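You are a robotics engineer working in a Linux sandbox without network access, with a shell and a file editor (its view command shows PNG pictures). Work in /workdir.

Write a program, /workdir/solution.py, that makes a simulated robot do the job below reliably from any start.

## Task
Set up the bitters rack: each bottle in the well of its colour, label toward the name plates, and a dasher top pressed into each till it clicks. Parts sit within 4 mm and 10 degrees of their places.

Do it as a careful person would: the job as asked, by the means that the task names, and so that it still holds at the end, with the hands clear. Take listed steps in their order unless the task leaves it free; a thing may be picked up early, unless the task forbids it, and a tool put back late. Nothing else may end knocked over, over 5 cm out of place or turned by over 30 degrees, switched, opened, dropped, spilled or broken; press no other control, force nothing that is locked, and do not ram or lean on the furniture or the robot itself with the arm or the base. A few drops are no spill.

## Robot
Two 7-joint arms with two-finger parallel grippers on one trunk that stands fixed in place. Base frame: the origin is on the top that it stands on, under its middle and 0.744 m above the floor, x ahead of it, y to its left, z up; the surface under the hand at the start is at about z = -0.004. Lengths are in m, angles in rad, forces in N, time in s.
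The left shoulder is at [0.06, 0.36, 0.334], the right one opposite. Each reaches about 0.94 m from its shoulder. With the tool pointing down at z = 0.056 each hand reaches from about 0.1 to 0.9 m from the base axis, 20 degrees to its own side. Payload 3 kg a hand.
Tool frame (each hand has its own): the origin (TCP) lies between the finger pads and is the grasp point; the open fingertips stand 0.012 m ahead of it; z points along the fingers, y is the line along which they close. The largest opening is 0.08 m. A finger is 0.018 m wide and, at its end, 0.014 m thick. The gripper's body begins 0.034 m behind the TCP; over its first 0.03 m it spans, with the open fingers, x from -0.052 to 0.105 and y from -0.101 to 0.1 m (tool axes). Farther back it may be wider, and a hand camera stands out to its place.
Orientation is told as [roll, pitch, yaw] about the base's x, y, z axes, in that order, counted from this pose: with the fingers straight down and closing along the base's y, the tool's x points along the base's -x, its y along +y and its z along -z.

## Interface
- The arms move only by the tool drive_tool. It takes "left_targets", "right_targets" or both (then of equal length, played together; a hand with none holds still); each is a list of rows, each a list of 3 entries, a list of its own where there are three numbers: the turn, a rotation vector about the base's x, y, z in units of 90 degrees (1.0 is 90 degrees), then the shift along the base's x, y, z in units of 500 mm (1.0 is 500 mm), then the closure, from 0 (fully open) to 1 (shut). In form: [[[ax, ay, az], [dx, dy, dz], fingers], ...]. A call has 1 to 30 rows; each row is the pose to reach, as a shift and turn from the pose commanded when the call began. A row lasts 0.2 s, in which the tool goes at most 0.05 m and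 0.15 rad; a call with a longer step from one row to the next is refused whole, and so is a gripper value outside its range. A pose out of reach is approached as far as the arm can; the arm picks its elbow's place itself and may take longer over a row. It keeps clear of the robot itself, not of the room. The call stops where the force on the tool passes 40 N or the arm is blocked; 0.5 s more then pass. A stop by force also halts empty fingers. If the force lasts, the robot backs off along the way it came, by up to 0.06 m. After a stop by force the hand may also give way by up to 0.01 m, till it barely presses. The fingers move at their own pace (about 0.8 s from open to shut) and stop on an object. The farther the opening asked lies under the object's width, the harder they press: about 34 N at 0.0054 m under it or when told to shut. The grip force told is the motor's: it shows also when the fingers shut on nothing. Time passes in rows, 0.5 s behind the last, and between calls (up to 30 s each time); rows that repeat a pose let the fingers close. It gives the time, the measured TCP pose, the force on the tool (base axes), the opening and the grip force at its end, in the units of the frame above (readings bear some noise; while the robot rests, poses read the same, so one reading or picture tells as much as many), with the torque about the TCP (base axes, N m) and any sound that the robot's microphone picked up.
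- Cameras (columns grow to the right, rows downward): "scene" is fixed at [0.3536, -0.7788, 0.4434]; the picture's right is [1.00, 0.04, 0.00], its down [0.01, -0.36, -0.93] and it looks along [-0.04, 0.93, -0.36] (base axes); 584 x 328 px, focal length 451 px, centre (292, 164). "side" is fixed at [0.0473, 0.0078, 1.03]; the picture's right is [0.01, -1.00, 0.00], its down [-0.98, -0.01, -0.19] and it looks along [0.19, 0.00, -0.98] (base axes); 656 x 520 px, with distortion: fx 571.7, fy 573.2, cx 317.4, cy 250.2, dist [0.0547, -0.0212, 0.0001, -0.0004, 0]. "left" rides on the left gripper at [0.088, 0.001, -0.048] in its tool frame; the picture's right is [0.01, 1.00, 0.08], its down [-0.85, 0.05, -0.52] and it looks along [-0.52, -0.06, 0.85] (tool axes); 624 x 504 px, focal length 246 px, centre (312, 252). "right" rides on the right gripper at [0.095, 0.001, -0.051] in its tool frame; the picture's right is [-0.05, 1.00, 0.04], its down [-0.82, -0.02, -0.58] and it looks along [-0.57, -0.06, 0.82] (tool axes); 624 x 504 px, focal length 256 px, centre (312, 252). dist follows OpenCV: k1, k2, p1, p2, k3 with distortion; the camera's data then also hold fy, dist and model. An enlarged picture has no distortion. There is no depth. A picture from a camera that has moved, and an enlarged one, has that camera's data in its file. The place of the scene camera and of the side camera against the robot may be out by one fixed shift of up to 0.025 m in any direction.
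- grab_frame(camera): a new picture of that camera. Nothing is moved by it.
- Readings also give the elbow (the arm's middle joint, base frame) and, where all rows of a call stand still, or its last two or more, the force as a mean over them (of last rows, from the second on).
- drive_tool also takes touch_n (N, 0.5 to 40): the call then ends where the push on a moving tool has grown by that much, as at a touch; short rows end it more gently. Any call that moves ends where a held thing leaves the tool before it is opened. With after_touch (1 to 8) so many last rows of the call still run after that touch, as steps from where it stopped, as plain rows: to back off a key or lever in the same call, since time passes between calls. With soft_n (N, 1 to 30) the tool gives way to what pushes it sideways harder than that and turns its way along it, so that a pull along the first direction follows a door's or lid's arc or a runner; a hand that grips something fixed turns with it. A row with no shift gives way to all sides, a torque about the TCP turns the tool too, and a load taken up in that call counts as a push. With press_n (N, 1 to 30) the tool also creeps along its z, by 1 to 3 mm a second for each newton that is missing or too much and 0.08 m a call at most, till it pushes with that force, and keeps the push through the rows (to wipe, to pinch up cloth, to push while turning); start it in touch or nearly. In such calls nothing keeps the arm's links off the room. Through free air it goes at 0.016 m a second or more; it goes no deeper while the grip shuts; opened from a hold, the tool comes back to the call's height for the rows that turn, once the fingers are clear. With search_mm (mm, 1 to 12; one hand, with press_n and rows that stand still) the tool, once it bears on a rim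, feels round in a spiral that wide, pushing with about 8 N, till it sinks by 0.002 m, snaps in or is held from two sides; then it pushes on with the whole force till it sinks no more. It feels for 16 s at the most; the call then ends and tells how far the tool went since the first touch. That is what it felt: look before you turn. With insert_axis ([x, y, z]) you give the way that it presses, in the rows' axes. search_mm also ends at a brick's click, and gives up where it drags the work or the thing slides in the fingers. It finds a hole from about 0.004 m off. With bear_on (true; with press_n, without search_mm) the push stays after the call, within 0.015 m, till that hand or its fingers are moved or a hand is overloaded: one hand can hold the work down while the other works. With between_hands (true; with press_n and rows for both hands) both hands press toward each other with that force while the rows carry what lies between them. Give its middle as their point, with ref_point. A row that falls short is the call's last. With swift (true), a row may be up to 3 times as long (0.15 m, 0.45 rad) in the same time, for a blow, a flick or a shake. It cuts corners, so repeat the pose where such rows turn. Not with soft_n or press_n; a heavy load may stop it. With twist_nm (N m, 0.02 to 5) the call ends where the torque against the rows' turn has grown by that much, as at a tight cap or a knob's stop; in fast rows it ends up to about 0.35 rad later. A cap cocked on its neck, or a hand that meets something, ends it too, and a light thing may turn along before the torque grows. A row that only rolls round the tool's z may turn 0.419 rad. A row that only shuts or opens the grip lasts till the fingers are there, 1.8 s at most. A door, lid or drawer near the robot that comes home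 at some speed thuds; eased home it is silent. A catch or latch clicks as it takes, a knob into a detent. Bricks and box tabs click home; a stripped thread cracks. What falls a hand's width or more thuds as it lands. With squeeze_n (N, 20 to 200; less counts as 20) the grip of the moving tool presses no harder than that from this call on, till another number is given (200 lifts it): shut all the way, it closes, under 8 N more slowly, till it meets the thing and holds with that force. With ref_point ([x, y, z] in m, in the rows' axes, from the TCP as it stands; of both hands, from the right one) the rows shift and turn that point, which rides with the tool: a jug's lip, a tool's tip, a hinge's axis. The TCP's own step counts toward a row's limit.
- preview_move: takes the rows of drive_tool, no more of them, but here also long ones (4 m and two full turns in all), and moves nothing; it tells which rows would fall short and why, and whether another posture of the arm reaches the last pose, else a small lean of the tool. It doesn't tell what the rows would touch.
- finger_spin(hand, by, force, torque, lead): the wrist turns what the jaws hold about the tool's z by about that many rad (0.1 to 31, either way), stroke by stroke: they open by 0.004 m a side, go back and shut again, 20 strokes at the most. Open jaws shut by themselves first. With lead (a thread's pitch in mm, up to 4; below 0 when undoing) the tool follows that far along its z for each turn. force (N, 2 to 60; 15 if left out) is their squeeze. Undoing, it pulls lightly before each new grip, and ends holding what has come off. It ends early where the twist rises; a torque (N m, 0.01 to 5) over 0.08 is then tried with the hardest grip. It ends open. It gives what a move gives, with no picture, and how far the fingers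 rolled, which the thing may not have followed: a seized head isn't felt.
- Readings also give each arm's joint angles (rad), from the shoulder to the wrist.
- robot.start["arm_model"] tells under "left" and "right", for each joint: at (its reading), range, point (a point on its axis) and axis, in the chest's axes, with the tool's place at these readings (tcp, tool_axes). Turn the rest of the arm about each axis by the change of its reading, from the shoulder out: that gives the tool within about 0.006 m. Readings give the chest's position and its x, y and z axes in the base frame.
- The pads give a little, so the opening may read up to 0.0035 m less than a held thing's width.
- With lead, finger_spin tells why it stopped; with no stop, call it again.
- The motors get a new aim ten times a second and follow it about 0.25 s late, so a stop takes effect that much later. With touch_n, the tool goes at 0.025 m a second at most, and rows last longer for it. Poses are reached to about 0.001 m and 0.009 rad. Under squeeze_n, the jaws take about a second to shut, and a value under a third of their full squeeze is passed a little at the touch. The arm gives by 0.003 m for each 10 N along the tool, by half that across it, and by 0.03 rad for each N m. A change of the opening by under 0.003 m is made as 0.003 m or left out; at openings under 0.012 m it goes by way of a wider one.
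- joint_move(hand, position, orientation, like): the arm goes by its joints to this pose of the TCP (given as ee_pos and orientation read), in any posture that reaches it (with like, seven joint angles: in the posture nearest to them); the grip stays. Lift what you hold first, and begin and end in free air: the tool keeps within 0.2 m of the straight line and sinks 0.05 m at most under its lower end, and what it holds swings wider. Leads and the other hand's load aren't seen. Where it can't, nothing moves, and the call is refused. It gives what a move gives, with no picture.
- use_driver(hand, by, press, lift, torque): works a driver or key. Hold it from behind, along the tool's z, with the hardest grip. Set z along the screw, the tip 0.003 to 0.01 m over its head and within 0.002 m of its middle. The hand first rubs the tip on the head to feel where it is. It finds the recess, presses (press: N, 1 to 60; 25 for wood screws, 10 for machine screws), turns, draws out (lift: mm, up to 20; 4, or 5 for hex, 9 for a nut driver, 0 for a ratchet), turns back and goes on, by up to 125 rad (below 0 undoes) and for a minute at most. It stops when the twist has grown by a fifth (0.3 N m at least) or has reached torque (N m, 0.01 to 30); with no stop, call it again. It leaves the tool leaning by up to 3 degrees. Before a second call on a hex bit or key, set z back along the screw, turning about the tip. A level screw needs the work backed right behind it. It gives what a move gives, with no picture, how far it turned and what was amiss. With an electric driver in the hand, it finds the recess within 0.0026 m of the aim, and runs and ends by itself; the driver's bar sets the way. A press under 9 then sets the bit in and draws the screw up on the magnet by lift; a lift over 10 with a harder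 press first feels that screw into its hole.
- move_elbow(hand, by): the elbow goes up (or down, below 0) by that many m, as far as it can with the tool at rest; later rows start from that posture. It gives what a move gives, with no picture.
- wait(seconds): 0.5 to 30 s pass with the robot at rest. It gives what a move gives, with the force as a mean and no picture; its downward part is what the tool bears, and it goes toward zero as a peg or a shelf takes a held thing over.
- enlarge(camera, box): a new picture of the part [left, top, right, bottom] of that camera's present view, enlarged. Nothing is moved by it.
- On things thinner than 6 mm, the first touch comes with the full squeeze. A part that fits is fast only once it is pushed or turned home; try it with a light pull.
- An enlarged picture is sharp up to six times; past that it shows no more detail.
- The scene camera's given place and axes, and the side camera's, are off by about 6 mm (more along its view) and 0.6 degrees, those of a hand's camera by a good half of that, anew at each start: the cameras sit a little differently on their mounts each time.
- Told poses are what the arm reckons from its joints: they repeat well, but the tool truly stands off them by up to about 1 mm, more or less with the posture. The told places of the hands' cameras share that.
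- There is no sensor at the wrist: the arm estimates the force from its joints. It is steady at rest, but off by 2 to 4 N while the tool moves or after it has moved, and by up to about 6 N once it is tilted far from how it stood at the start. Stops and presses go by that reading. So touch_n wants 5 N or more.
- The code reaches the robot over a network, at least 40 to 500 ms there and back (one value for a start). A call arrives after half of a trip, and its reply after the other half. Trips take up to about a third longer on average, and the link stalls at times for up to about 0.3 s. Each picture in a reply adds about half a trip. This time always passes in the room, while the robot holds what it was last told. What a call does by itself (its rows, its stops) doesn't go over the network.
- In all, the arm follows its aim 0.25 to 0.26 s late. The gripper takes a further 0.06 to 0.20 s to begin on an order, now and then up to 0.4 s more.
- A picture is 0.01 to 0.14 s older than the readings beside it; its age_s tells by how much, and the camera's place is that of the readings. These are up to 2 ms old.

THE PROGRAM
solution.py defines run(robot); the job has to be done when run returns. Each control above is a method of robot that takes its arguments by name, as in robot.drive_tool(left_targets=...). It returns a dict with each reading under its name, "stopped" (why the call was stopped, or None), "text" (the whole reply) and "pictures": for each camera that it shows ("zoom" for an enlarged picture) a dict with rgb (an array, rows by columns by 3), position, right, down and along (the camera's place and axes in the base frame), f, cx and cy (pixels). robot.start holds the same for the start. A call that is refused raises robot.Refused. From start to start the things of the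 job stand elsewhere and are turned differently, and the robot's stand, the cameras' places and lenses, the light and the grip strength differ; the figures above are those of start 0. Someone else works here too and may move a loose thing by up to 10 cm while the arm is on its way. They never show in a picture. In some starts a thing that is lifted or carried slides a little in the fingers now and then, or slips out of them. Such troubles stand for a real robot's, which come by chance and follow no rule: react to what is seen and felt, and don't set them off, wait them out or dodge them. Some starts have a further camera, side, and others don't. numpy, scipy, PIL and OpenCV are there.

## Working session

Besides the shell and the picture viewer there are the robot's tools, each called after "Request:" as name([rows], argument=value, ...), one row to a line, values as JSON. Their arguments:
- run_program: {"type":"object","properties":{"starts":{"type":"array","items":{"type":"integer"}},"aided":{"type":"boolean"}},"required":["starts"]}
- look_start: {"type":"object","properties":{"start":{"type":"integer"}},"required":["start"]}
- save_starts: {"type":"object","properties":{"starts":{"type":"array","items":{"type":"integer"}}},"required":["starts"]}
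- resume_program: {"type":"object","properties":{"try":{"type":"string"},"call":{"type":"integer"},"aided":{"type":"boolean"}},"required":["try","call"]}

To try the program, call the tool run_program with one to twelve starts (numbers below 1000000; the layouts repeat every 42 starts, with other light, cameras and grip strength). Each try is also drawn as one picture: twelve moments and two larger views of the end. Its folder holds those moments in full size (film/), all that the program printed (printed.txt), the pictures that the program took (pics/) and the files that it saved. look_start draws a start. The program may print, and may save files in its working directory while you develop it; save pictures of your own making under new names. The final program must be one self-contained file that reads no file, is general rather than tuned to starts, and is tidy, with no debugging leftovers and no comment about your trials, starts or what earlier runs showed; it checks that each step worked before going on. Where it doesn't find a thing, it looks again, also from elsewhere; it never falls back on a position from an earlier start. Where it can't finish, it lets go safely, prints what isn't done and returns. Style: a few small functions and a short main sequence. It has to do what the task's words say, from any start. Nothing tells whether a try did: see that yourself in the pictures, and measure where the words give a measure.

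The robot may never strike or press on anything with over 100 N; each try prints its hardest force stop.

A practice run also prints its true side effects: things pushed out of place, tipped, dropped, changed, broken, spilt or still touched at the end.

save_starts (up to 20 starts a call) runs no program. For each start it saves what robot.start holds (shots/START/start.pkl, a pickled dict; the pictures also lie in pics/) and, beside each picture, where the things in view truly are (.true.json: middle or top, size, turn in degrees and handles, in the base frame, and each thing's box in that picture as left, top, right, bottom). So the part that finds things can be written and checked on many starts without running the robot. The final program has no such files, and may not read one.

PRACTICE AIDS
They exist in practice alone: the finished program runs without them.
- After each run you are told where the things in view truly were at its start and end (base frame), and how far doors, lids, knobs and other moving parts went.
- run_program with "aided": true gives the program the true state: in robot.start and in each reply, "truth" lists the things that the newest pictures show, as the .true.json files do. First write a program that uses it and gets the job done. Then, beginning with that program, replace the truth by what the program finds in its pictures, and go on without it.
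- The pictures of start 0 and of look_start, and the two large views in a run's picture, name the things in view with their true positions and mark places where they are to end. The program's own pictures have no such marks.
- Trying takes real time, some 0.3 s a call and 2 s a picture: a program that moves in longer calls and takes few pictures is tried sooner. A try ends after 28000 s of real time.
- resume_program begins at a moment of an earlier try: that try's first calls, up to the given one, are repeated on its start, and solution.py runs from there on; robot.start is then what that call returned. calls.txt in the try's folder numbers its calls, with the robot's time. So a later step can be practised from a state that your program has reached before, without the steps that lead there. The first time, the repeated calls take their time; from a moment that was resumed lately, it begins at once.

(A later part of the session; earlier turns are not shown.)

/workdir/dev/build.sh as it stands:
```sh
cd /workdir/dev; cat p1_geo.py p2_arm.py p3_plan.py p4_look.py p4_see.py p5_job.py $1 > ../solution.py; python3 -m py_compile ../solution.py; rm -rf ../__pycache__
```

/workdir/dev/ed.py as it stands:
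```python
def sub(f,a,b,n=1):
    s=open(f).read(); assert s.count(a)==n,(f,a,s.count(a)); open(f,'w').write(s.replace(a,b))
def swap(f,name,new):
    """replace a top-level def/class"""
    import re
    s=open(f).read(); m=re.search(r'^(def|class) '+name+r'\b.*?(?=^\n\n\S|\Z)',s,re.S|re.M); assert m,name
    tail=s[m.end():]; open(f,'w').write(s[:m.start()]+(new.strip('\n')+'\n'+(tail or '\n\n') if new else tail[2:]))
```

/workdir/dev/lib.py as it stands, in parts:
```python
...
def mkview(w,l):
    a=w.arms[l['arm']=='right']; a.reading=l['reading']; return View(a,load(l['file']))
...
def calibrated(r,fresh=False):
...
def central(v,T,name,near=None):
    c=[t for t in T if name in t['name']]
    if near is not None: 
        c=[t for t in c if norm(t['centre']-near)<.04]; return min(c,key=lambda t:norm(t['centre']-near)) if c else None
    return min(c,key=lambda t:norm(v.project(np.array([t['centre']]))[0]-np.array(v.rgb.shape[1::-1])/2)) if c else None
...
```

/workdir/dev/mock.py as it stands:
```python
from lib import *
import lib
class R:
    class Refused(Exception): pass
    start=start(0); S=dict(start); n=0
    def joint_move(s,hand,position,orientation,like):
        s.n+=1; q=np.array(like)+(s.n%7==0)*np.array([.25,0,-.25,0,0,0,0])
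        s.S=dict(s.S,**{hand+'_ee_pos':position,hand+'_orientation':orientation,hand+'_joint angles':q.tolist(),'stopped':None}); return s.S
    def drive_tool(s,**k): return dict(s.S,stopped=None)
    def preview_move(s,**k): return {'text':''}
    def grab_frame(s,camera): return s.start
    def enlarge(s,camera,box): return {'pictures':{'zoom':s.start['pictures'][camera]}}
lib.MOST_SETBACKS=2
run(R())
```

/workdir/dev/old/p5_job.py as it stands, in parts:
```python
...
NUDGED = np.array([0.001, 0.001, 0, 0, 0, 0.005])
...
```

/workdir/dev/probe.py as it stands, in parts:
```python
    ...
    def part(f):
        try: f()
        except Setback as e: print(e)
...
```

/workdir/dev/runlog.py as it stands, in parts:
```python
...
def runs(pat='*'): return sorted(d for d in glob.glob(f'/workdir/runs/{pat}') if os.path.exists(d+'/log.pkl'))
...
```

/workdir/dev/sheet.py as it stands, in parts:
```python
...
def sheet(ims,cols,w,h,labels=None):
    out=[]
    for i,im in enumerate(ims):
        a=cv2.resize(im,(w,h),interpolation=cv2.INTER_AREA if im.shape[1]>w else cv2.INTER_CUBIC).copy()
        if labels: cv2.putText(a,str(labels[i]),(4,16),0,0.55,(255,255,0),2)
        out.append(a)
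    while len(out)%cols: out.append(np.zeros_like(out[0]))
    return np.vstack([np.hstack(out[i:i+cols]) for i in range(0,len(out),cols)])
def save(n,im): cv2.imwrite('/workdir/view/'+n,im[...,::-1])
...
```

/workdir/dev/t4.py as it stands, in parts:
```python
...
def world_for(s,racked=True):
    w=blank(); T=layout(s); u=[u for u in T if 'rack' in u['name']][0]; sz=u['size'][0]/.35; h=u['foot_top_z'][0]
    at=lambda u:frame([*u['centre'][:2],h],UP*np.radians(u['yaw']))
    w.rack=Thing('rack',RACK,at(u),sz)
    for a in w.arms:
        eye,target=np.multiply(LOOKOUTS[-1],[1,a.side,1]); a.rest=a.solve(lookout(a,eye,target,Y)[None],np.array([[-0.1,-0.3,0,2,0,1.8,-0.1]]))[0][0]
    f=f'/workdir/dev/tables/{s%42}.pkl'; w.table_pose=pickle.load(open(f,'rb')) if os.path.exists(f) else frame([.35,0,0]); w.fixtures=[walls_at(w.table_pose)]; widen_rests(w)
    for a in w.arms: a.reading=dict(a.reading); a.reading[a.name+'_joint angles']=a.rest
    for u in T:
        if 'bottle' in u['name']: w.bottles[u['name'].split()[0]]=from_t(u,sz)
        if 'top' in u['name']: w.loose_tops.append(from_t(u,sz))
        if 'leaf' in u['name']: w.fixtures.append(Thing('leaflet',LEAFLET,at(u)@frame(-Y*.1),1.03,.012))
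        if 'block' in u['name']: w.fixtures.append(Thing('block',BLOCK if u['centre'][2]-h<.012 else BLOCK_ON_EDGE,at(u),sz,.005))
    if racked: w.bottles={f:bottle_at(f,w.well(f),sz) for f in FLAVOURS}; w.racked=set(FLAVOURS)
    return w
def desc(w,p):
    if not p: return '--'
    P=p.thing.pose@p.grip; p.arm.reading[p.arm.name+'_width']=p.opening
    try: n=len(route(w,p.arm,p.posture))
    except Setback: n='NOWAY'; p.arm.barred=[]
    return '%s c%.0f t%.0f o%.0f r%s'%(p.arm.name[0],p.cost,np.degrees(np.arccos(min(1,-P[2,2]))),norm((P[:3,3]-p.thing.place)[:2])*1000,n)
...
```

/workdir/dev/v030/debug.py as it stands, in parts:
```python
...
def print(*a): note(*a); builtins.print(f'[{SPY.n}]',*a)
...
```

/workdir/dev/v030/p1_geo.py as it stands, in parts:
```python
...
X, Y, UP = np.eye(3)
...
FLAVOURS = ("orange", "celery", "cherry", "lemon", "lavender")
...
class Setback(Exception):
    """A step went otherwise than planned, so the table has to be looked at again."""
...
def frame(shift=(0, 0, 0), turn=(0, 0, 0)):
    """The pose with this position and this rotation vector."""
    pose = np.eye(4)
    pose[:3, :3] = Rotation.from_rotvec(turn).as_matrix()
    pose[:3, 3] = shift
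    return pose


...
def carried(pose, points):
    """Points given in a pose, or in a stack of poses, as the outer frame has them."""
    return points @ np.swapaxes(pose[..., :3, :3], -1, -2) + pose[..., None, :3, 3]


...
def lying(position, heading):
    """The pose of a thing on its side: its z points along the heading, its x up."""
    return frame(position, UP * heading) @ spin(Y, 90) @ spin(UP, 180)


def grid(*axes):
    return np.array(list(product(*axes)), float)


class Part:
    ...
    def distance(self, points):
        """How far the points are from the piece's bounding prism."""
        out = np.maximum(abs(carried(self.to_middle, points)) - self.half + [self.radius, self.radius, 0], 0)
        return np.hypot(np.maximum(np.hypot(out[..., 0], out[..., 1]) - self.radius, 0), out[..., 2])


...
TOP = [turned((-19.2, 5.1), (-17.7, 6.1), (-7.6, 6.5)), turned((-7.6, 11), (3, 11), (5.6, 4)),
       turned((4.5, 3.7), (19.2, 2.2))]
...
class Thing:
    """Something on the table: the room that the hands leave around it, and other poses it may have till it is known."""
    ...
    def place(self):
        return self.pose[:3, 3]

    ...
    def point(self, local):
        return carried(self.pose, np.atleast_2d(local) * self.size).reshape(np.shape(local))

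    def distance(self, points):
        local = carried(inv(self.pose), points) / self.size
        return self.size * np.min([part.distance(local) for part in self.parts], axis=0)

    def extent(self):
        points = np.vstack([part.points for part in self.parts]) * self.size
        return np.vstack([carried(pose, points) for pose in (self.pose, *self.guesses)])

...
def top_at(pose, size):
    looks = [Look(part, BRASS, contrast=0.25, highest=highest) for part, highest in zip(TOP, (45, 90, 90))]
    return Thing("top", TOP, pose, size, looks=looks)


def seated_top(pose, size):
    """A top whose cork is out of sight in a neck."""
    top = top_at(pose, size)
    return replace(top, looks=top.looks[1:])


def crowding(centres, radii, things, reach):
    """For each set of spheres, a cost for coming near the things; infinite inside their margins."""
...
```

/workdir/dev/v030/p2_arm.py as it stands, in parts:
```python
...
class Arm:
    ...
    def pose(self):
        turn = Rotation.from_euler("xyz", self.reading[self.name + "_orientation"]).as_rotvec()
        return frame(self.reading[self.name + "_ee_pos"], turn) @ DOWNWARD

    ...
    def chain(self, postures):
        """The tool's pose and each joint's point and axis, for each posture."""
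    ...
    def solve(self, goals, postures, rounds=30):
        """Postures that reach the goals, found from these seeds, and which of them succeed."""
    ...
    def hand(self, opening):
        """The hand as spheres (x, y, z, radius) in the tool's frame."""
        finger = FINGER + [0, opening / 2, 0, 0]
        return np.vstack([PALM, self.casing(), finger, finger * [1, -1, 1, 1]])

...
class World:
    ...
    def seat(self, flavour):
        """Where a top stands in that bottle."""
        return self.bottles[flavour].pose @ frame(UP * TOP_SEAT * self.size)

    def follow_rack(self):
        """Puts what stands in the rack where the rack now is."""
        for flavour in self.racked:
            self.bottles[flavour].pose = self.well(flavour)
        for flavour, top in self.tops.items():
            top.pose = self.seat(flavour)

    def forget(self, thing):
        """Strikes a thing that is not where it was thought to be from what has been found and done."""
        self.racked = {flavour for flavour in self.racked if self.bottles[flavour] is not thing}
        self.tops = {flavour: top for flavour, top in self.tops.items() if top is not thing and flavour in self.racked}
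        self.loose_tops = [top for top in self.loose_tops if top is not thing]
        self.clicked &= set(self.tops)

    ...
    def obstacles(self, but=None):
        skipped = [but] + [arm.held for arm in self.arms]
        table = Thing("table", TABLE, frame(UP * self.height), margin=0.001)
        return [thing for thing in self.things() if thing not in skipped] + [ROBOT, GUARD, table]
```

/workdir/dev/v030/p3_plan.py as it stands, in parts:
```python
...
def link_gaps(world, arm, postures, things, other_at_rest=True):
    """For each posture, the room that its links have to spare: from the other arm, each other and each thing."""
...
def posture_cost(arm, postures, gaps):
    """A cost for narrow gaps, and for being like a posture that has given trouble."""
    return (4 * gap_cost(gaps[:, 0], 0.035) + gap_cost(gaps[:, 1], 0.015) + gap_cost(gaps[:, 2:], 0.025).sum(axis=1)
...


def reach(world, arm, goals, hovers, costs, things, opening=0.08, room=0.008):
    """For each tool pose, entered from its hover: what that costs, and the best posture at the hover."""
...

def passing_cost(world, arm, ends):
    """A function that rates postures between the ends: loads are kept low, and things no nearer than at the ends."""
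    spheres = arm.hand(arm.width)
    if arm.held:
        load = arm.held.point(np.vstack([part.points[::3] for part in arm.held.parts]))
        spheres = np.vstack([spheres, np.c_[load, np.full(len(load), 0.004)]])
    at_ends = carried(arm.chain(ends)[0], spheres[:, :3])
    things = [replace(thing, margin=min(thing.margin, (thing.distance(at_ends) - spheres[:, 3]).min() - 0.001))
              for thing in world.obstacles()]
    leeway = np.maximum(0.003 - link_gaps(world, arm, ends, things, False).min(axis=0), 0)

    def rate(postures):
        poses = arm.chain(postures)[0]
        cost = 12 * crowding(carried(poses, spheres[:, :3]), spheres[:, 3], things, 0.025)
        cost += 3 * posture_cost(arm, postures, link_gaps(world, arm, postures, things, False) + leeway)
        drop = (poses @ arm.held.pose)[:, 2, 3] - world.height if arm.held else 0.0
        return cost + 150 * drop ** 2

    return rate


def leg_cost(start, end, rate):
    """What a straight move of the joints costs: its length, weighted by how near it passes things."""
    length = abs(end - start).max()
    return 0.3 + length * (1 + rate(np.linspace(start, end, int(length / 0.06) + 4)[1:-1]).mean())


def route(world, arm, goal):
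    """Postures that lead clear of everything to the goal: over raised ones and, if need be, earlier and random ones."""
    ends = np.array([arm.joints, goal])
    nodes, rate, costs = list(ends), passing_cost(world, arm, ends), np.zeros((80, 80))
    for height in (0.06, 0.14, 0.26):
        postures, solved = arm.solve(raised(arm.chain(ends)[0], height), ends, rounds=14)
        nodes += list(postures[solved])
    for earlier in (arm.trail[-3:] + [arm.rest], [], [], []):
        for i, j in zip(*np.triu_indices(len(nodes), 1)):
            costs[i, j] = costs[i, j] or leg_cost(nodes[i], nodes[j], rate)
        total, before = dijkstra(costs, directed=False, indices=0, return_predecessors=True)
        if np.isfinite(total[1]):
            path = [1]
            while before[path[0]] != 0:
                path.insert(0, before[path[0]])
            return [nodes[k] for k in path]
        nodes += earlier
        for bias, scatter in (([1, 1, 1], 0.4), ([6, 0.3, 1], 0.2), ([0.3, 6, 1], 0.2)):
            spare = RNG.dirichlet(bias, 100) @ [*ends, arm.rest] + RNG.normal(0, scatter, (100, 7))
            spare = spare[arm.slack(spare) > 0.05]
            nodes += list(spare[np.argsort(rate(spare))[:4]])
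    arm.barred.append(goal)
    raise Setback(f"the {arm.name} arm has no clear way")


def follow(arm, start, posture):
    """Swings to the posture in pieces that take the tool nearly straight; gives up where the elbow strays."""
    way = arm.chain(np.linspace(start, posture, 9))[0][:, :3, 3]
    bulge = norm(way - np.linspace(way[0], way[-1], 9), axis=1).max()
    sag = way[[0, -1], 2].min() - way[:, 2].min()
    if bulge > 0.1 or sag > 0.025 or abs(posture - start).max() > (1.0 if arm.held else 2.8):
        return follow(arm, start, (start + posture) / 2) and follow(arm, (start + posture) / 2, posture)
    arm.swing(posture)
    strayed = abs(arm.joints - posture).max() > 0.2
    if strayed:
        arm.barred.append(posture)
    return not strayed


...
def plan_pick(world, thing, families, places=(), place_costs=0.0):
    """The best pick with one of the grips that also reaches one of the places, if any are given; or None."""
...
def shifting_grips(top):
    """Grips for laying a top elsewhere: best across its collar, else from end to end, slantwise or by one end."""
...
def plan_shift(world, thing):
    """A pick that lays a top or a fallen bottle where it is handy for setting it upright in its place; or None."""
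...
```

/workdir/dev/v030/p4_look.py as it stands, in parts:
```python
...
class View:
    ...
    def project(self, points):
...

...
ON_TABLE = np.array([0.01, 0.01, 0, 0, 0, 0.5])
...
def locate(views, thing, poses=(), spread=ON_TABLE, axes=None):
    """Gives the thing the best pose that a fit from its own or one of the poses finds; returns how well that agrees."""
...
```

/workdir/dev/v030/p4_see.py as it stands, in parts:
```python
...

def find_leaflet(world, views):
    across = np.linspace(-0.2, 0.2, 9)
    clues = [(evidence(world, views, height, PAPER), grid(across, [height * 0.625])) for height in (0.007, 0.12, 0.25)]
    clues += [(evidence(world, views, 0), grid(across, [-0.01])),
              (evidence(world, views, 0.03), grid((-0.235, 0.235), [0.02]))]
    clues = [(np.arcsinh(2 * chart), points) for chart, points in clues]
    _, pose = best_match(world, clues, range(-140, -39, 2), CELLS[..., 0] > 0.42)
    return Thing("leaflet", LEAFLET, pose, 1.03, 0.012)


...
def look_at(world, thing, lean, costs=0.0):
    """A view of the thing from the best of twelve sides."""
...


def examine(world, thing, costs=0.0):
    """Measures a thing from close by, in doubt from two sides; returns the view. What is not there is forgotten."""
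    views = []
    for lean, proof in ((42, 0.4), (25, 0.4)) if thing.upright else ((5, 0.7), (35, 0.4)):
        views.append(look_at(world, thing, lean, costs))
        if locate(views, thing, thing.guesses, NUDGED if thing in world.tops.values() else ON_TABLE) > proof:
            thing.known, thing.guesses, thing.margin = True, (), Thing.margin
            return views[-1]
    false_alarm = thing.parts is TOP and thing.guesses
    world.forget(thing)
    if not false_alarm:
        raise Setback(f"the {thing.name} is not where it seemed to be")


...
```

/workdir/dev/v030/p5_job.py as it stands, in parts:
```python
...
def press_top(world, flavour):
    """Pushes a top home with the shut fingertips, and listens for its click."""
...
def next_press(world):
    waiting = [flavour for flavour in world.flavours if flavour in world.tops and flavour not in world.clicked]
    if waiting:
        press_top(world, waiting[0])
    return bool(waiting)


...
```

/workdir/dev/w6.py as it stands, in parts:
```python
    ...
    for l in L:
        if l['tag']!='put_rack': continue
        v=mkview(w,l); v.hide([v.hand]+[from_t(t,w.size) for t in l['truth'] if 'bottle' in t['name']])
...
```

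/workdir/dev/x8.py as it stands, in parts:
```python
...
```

View /workdir/view/a.jpg

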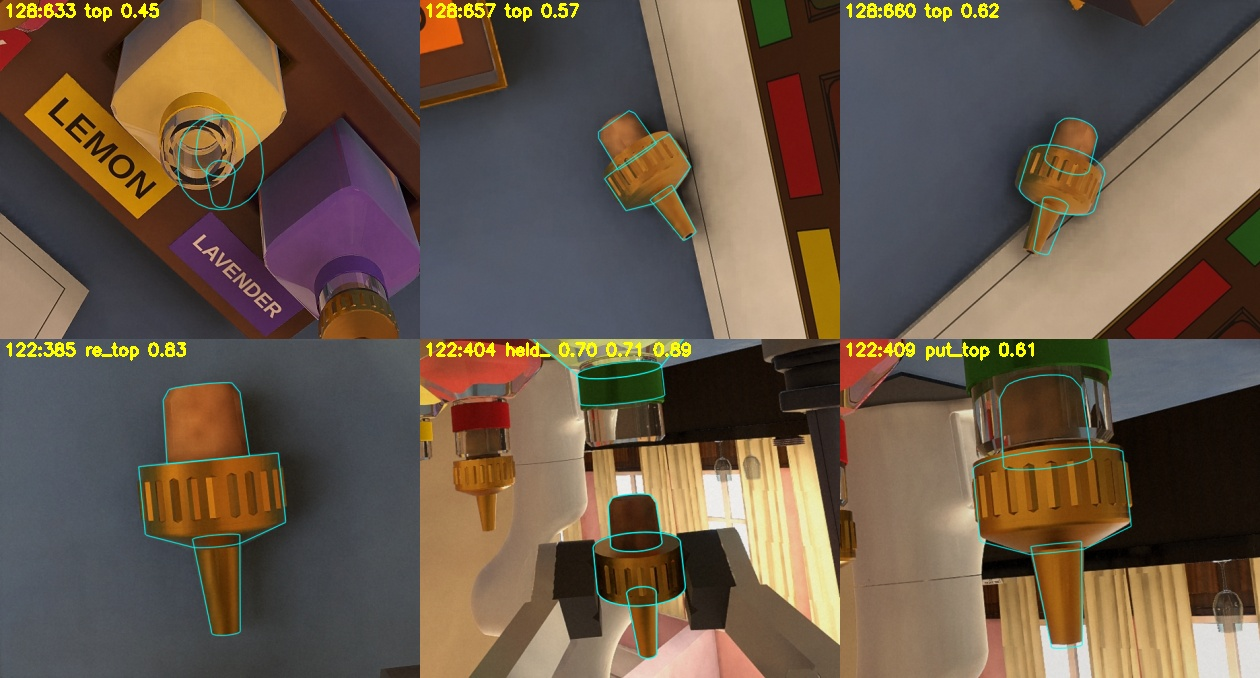

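```bash
cd /workdir/dev; export OMP_NUM_THREADS=1; python3 - <<'E'
from ed import *
swap('p3_plan.py','passing_cost','''def passing_cost(world, arm, ends):
    """A function that rates postures between the ends: loads are kept low, and margins as wide as the ends allow."""
    spheres = arm.hand(arm.width)
    if arm.held:
        load = arm.held.point(np.vstack([part.points[::3] for part in arm.held.parts]))
        spheres = np.vstack([spheres, np.c_[load, np.full(len(load), 0.004)]])
    things, at_ends = world.obstacles(), carried(arm.chain(ends)[0], spheres[:, :3])
    spares = [(thing.distance(at_ends) - spheres[:, 3]).min() - thing.margin for thing in things]
    widened = [replace(thing, margin=thing.margin + min(0.015, spare / 2, spare - 0.001))
               for thing, spare in zip(things, spares)]
    leeway = np.maximum(0.003 - link_gaps(world, arm, ends, things, False).min(axis=0), 0)

    def rate(postures):
        poses = arm.chain(postures)[0]
        cost = 10 * crowding(carried(poses, spheres[:, :3]), spheres[:, 3], widened, 0.025)
        cost += 3 * posture_cost(arm, postures, link_gaps(world, arm, postures, things, False) + leeway)
        drop = (poses @ arm.held.pose)[:, 2, 3] - world.height if arm.held else 0.0
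        return cost + 150 * drop ** 2

    return rate
''')
swap('p3_plan.py','leg_cost','''def leg_cost(start, end, rate, step):
    """What a straight move of the joints costs: its length, weighted by how near it passes things."""
    length = abs(end - start).max()
    return 0.3 + length * (1 + rate(np.linspace(start, end, int(length / step) + 4)[1:-1]).mean())


def shortest_path(nodes, costs, rate):
    """The cheapest way from the first node to the second whose legs stand a close check; or None."""
    for i, j in zip(*np.triu_indices(len(nodes), 1)):
        costs[i, j] = costs[j, i] = costs[i, j] or leg_cost(nodes[i], nodes[j], rate, 0.06)
    while (before := dijkstra(costs, indices=0, return_predecessors=True)[1])[1] >= 0:
        path = [1]
        while path[0] != 0:
            path.insert(0, before[path[0]])
        for i, j in zip(path, path[1:]):
            costs[i, j] = costs[j, i] = leg_cost(nodes[i], nodes[j], rate, 0.006)
        if np.isfinite(costs[path[:-1], path[1:]]).all():
            return [nodes[k] for k in path[1:]]
''')
sub('p3_plan.py','''        for i, j in zip(*np.triu_indices(len(nodes), 1)):
            costs[i, j] = costs[i, j] or leg_cost(nodes[i], nodes[j], rate)
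        total, before = dijkstra(costs, directed=False, indices=0, return_predecessors=True)
        if np.isfinite(total[1]):
            path = [1]
            while before[path[0]] != 0:
                path.insert(0, before[path[0]])
            return [nodes[k] for k in path]
''','''        if path := shortest_path(nodes, costs, rate):
            return path
''',1)
swap('p4_see.py','examine','''def examine(world, thing, costs=0.0):
    """Measures a thing from close by, in doubt from two sides; returns the view. What is not there is forgotten."""
    views, supposed = [], thing.parts is TOP and thing.guesses
    enough = 0.5 if supposed else 0.4
    for lean, proof in ((42, enough), (25, enough)) if thing.upright else ((5, 0.7), (35, enough)):
        views.append(look_at(world, thing, lean, costs))
        if locate(views, thing, thing.guesses, NUDGED if thing in world.tops.values() else ON_TABLE) > proof:
            thing.known, thing.guesses, thing.margin = True, (), Thing.margin
            return views[-1]
    world.forget(thing)
    if not supposed:
        raise Setback(f"the {thing.name} is not where it seemed to be")
''')
sub('p5_job.py','press_top(world, waiting[0])','press_top(world, waiting[world.setbacks % len(waiting)])',1)
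E
python3 x8.py; cat > x9.py <<'E'
from t4 import *
r=runs('030_start128')[0]; c,L=calibrated(r,True); w=world_for(2); w.rack=c.rack; w.fixtures=c.fixtures; w.follow_rack()
w.tops={f:seated_top(w.seat(f),w.size) for f in FLAVOURS if f!='lemon'}
l=[l for l in L if l['call']==660][0]; t=top_at(l['fits'][0][2],w.size); w.loose_tops=[t]; print(central(None,l['truth'],'dasher top',t.place)['tilt'], w.fixtures[0].distance(t.extent()).min(), (inv(w.fixtures[0].pose)@t.pose)[:3,3]*1000)
for m in (.012,.007,.002,-.003,-.008):
    w.fixtures[0].margin=m; print(m,desc(w,plan_shift(w,t)))
E
python3 x9.py
```

```text
3.422264814376831
[ 0.14 -0.28 -0.1   1.88 -0.69  1.44 -0.55] [ 0.55 -0.47  0.58] [(186, 'walls'), (374, 'leaflet')] 21
[ 1.05  0.44  0.39  2.21 -1.38  0.94 -0.7 ] [0.23 0.16 0.11] [(22, 'top'), (34, 'top')] 19
[ 1.08  0.59  0.35  2.15 -1.49  0.94 -0.59] [0.23 0.16 0.05] [(30, 'top'), (35, 'top')] 6
1.5285789966583252
[ 0.51 -0.    0.53  2.13 -1.23  1.36 -0.63] [0.48 0.01 0.4 ] [(140, 'walls'), (165, 'leaflet')] 27
[ 1.05  0.44  0.39  2.21 -1.38  0.94 -0.7 ] [0.23 0.16 0.11] [(59, 'top'), (74, 'top')] 12
[ 1.08  0.59  0.35  2.15 -1.49  0.94 -0.59] [0.23 0.16 0.05] [(30, 'top'), (35, 'top')] 6
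3.5192790031433105
[ 0.52 -0.14  0.15  2.19 -1.1   1.35 -0.76] [ 0.55 -0.18  0.42] [(138, 'walls'), (179, 'leaflet')] 27
[ 1.05  0.44  0.39  2.21 -1.38  0.94 -0.7 ] [0.23 0.16 0.11] [(30, 'top'), (40, 'top')] 13
[ 1.08  0.59  0.35  2.15 -1.49  0.94 -0.59] [0.23 0.16 0.05] [(30, 'top'), (35, 'top')] 6
70 0.0 [102.63  -7.61   3.95]
0.012 --
0.007 --
0.002 --
-0.003 --
-0.008 --
```

```bash
cd /workdir/dev; export OMP_NUM_THREADS=1; cat > x9.py <<'E'
from t4 import *
r=runs('030_start128')[0]; c,L=calibrated(r,True); w=world_for(2); w.rack=c.rack; w.fixtures=c.fixtures; w.follow_rack()
w.tops={f:seated_top(w.seat(f),w.size) for f in FLAVOURS if f!='lemon'}
l=[l for l in L if l['call']==660][0]; t=top_at(l['fits'][0][2],w.size); w.loose_tops=[t]; a=w.arms[1]; F=w.fixtures[0]
for g in shifting_grips(t):
    P=t.pose@g.poses; h=a.hand(g.opening); C=carried(P,h[:,:3])
    gl=F.distance(C)-h[:,3]; go=np.min([(o.distance(C)-h[:,3]).min(1)-o.margin for o in w.obstacles(t) if o is not F],0)
    for k in np.argsort(-np.where(go>0,gl.min(1),-1))[:5]: print(round(gl[k].min()*1000,1),h[gl[k].argmin()]*1000,round(go[k]*1000,1),(inv(F.pose)@P[k])[:3,1:].T.round(3).tolist())
for m in (.002,-.001,-.0035):
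    F.margin=m; print(m,desc(w,plan_pick(w,t,shifting_grips(t))))
ims=[]
for l in L:
    if l['call'] in (657,660):
        v=mkview(w,l); im=v.rgb.copy(); cv2.polylines(im,[np.int32(v.project(F.point(grid(np.linspace(0,.2,9),[0],[0]))))],False,(0,255,0),1); ims.append(im)
save('a.jpg',sheet(ims,2,420,339))
E
python3 x9.py
```

```text
-17.7 [  0. -72. -82.  31.] 4.3 [[0.538, -0.843, 0.0], [0.288, 0.184, -0.94], [0.103, -0.008, 0.011]]
-22.4 [   0.  -82. -115.   25.] 5.1 [[0.044, -0.999, 0.0], [-0.422, -0.019, -0.906], [0.103, -0.008, 0.011]]
-22.5 [  0. -72. -82.  31.] 4.6 [[0.538, -0.843, 0.0], [0.146, 0.093, -0.985], [0.103, -0.008, 0.01]]
-23.0 [  0.  72. -82.  31.] 5.0 [[-0.044, 0.999, 0.0], [-0.342, -0.015, -0.94], [0.103, -0.008, 0.011]]
-23.0 [  0. -48. -82.  31.] 4.8 [[0.044, -0.999, 0.0], [-0.259, -0.011, -0.966], [0.123, -0.003, 0.01]]
-1.3 [  6.   -34.81   9.     3.  ] 0.1 [[0.976, -0.216, 0.0], [0.108, 0.488, -0.866], [0.101, -0.016, 0.011]]
-3.0 [  0.   -26.81   9.     3.  ] 4.6 [[0.976, -0.216, 0.0], [0.038, 0.17, -0.985], [0.103, -0.008, 0.01]]
-3.4 [102.12   0.04 -60.11  24.  ] 4.6 [[0.999, 0.044, 0.0], [-0.008, 0.173, -0.985], [0.103, -0.008, 0.01]]
-4.6 [102.12   0.04 -60.11  24.  ] 3.0 [[0.954, 0.301, 0.0], [-0.052, 0.166, -0.985], [0.103, -0.008, 0.01]]
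-5.4 [  0. -72. -82.  31.] 5.0 [[-0.999, -0.044, -0.0], [0.015, -0.342, -0.94], [0.103, -0.008, 0.011]]
0.002 --
-0.001 --
-0.0035 --
```

View /workdir/view/a.jpg

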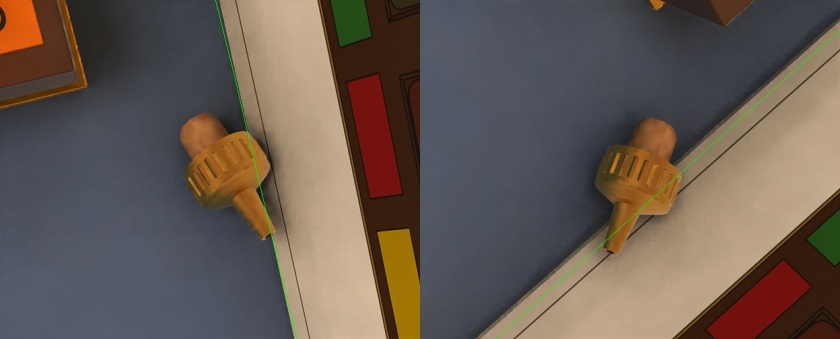

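```bash
cd /workdir/dev; export OMP_NUM_THREADS=1; cat > x9.py <<'E'
from t4 import *
r=runs('030_start128')[0]; c,L=calibrated(r,True); w=world_for(2); w.rack=c.rack; w.fixtures=c.fixtures; w.follow_rack()
w.tops={f:seated_top(w.seat(f),w.size) for f in FLAVOURS if f!='lemon'}
l=[l for l in L if l['call']==660][0]; t=top_at(l['fits'][0][2],w.size); w.loose_tops=[t]; F=w.fixtures[0]; F.margin=-.0035; O=w.obstacles(t)
g=shifting_grips(t)[1]
for a in w.arms:
    P=t.pose@g.poses; H=t.pose@g.hovers; h=a.hand(g.opening)
    ok=np.flatnonzero(np.isfinite(crowding(carried(P,h[:,:3]),h[:,3],O,.008)))
    for k in ok:
        bad=[(o.name,round(1000*(o.distance(carried(H[k],h[:,:3]))-h[:,3]).min())) for o in O if (o.distance(carried(H[k],h[:,:3]))-h[:,3]).min()<o.margin]
        c,q=reach(w,a,P[k][None],H[k][None],0,[],g.opening); G=link_gaps(w,a,a.solve(P[k][None],q,5)[0],O)[0]
        print(a.name,(inv(F.pose)@P[k])[:3,1:3].T.round(2).tolist(),bad,c,q,G.min().round(3),G.argmin())
E
python3 x9.py
```

```text
left [[0.98, -0.22, 0.0], [0.11, 0.49, -0.87]] [('top', -1)] [1.33] [[ 1.1   0.84 -0.38  1.76 -0.49  0.28 -1.77]] -0.006 12
left [[0.98, -0.22, 0.0], [0.11, 0.49, -0.87]] [('orange bottle', -4), ('top', -9)] [1.33] [[ 1.13  0.83 -0.4   1.79 -0.48  0.27 -1.76]] -0.01 11
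right [[0.98, -0.22, 0.0], [0.04, 0.17, -0.98]] [('leaflet', -17)] [0.99] [[ 0.53  0.54 -0.1   2.18 -0.07  0.26 -2.66]] 0.002 11
right [[1.0, 0.04, 0.0], [-0.01, 0.17, -0.98]] [('leaflet', -19)] [1.02] [[ 0.4   0.54  0.01  2.19 -0.11  0.24 -2.92]] 0.006 11
right [[0.98, -0.22, 0.0], [0.11, 0.49, -0.87]] [('orange bottle', -4), ('top', -9)] [1.37] [[ 1.02  0.65 -0.52  2.39 -0.01 -0.27 -2.5 ]] -0.01 11
```

```bash
cd /workdir/dev; export OMP_NUM_THREADS=1; cat > x10.py <<'E'
from t4 import *
R=np.random.default_rng(int(sys.argv[1])); out={'leaf':[],'rack':[],'mid':[]}
for s in range(int(sys.argv[1]),42,2):
    w=world_for(s); F=[f for f in w.fixtures if f.name=='leaflet'][0]; P0=F.pose@frame(Y*.006); w.tops={f:seated_top(w.seat(f),w.size) for f in R.permutation(FLAVOURS)[:R.integers(5)]}
    for kind in out:
        h=R.uniform(0,6.3); F.pose=P0; x=R.uniform(-.2,.2); t=top_at(lying(F.point([x,-.03,0])+UP*.011,h),w.size)
        if kind=='leaf':
            while F.distance(t.extent()).min()>.001: t.pose=frame(F.pose[:3,1]*.001)@t.pose
        else:
            sg=np.sign(w.rack.pose[0,1]); t.pose=lying(w.rack.point([x*.85,sg*.08,0])+UP*.011,h)
            while kind=='rack' and w.rack.distance(t.extent()).min()>.001: t.pose=frame(-sg*w.rack.pose[:3,1]*.001)@t.pose
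            if kind=='mid': t.pose=frame(sg*w.rack.pose[:3,1]*R.uniform(0,1)*max(0,F.distance(t.place[None])[0]-.02))@t.pose
        w.loose_tops=[t]; G=shifting_grips(t); res=[]
        for m,d in ((.012,0),(0,0),(.006,.035)):
            F.margin,F.pose=m,P0@frame(Y*d); res.append(any(res[:1]) or bool(plan_pick(w,t,G)))
        out[kind].append(res)
print({k:np.mean(v,0) for k,v in out.items()})
E
(timeout 560 python3 x10.py 0 & timeout 560 python3 x10.py 1; wait) 2>&1 | tail
```

```text
{'leaf': array([0.05, 0.24, 0.67]), 'rack': array([0.14, 0.24, 0.48]), 'mid': array([0.29, 0.38, 0.62])}
{'leaf': array([0.33, 0.71, 0.95]), 'rack': array([0.33, 0.43, 0.71]), 'mid': array([0.52, 0.71, 0.9 ])}
```

```bash
cd /workdir/dev; export OMP_NUM_THREADS=1; python3 - <<'E'
from ed import *
sub('p4_see.py','''def find_leaflet(world, views):
''','''def find_leaflet(world, views):
    """The leaflet. The hands come close to it only after other attempts have failed."""
''',1)
sub('p4_see.py','LEAFLET, pose, 1.03, 0.012)','LEAFLET, pose, 1.03, 0.012 if world.setbacks < 3 else 0.0)',1)
E
cat > x11.py <<'E'
from t4 import *
if sys.argv[1]=='old':
    src=open('v030/p3_plan.py').read(); exec(src[src.index('def passing_cost'):src.index('def follow')])
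n=bad=legs=0; T=0; G=[]
for r in runs('030*'):
    s=int(r.split('start')[1]); c,L=calibrated(r,False); w=world_for(s%42); w.loose_tops=[]; w.tops={f:seated_top(w.seat(f),w.size) for f in FLAVOURS[1:4]}
    k=max(i for i,l in enumerate(L) if l['tag']=='put_rack')
    for l in [l for l in L[k:] if l['tag']=='re_top'][:8]:
        a=w.arms[l['arm']=='right']; q=np.array(l['reading'][a.name+'_joint angles']); a.reading[a.name+'_width']=.035; t=time.time(); n+=1; h=a.hand(.035)
        try:
            R=[a.joints]+route(w,a,q); legs+=len(R)-1; T+=time.time()-t
            P=a.chain(np.vstack([np.linspace(x,y,150) for x,y in zip(R,R[1:])]))[0]; g=np.min([(B.distance(carried(P,h[:,:3]))-h[:,3]).min(1) for B in w.things()],0); G.append((round(g.min()*1000),round(g[-1]*1000)))
        except Setback: bad+=1; a.barred=[]
print(sys.argv[1],n,bad,legs/n,T/n,sorted(G)[:12])
E
(timeout 560 python3 x11.py old & timeout 560 python3 x11.py new; wait) 2>&1 | tail; for s in 123:386 125:373 131:65; do sh ev.sh 30 ${s%:*} $((${s#*:}-14)) ${s#*:} | cut -c1-230; done
```

```text
old 87 0 1.5632183908045978 0.19777724660676102 [(2, 95), (4, 129), (15, 18), (17, 54), (19, 22), (21, 65), (22, 22), (24, 24), (25, 25), (25, 25), (26, 26), (27, 27)]
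new 87 1 1.6091954022988506 0.31947015071737356 [(15, 18), (19, 22), (20, 129), (21, 65), (22, 22), (24, 24), (25, 25), (25, 25), (26, 26), (27, 27), (30, 30), (30, 30)]
[372] locate held_ top 0.74 [-0.2 -1.   0.3] [ 0.  -0.   0.4]
[372] locate held_ top 0.77 [-0.3 -1.   0.3] [ 0.5 -0.4  5.4]
[372] locate held_ lavender bottle 0.69 [-0.4  0.2  0.2] [-0. -0.  0.]
[374] lower [0.2, -0.4, -0.2]
[377] locate put_top top 0.75 [ 0.4 -0.1  0. ] [0. 0. 0.]
[377] plan top [ 0.238 -0.108  0.002] left [ 1.08  0.57  0.35  2.13 -1.    1.02 -0.47]
[382] locate re_top top 0.86 [-0.7 -0.1  0. ] [-0.  -0.   0.1]
[386] fetch top l c11.1 w20.7 tilt 37
[386] Setback: the left arm has no clear way.
[360] locate held_ top 0.73 [ 0.3  0.2 -0.3] [-0.  -0.  -0.3]
[360] locate held_ top 0.74 [ 0.4  0.1 -0.4] [-0.4 -0.3 -6.1]
[360] locate held_ lavender bottle 0.75 [0.5 0.4 0.6] [ 0. -0.  0.]
[362] lower [0.3, 0.1, -0.9]
[365] locate put_top top 0.77 [ 0.7 -1.2  0. ] [ 0.  0. -0.]
[365] plan top [ 0.372 -0.427  0.008] right [ 1.49  0.58 -1.23  2.92  2.56  0.52  1.17]
[369] ! joint_move right  {'posture': ([0.33, 0.02, -0.83, 2.28, 1.77, 0.89, 0.63], [-0.243, 0.014, -0.255, 2.274, 1.765, 0.878, 0.634])}
[372] REFUSED joint_move it found no way there; nothing moved [ 1.49  0.58 -1.23  2.92  2.56  0.52  1.17] [2.014, 0.403, -1.822, 2.974, 2.337, 0.278, 1.248]
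[373] glide off 0.59 0.06 [ 1.49  0.58 -1.23  2.92  2.56  0.52  1.17] [ 2.01  0.4  -1.82  2.97  2.34  0.28  1.25]
[373] Setback: the right arm fell short of its goal.
[65] locate bottle orange bottle 0.74 [0.8 1.6 0. ] [ 0.   0.  62.6]
[65] Setback: the right arm has no clear way.
```

```bash
cd /workdir/dev && cat build.sh && ls && wc -l p[1-5]_*.py && sh build.sh debug.py && OMP_NUM_THREADS=1 timeout 500 python3 mock.py 2>&1 | tail -20
```

```text
cd /workdir/dev; cat p1_geo.py p2_arm.py p3_plan.py p4_look.py p4_see.py p5_job.py $1 > ../solution.py; python3 -m py_compile ../solution.py; rm -rf ../__pycache__
build.sh
cam.py
col.py
debug.py
e1.py
e10.py
e11.py
e12.py
e13.py
e14.py
e15.py
e16.py
e17.py
e18.py
e2.py
e3.py
e4.py
e5.py
e6.py
e7.py
e8.py
e9.py
ed.py
ev.sh
faces.pkl
kin.py
lib.py
mock.py
off2.py
offplan.py
old
ortho.py
p1_geo.py
p2_arm.py
p3_plan.py
p4_look.py
p4_see.py
p5_job.py
pic.py
plotlay.py
probe.py
probe2.py
probe3.py
runlog.py
s1.py
sheet.py
show.py
t1.py
t2.py
t3.py
t4.py
t5.py
t6.py
t7.py
t8.py
t9.py
tables
truth.py
u1.py
u10.py
u11.py
u12.py
u13.py
u14.py
u2.py
u3.py
u4.py
u5.py
u6.py
u7.py
u8.py
u9.py
v020
v021
v022
v024
v027
v028
v030
v1.py
v2.py
v3.py
w1.py
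w2.py
w3.py
w4.py
w5.py
w6.py
w7.py
w8.py
w9.py
x1.py
x10.py
x11.py
x2.py
x3.py
x4.py
x5.py
x6.py
x7.py
x8.py
x9.py
  221 p1_geo.py
  249 p2_arm.py
  334 p3_plan.py
  220 p4_look.py
  266 p4_see.py
  276 p5_job.py
 1566 total
Setback: the lavender bottle is not where it seemed to be.
Setback: the cherry bottle is not where it seemed to be.
Not done: the orange bottle is not in its well.
Not done: the orange bottle has no top clicked in.
Not done: the celery bottle is not in its well.
Not done: the celery bottle has no top clicked in.
Not done: the cherry bottle is not in its well.
Not done: the cherry bottle has no top clicked in.
Not done: the lemon bottle is not in its well.
Not done: the lemon bottle has no top clicked in.
Not done: the lavender bottle is not in its well.
Not done: the lavender bottle has no top clicked in.
```

```bash
cd /workdir; ls; ls tries 2>/dev/null | tail
```

```text
dev
pics
runs
shots
solution.py
start0
view
```

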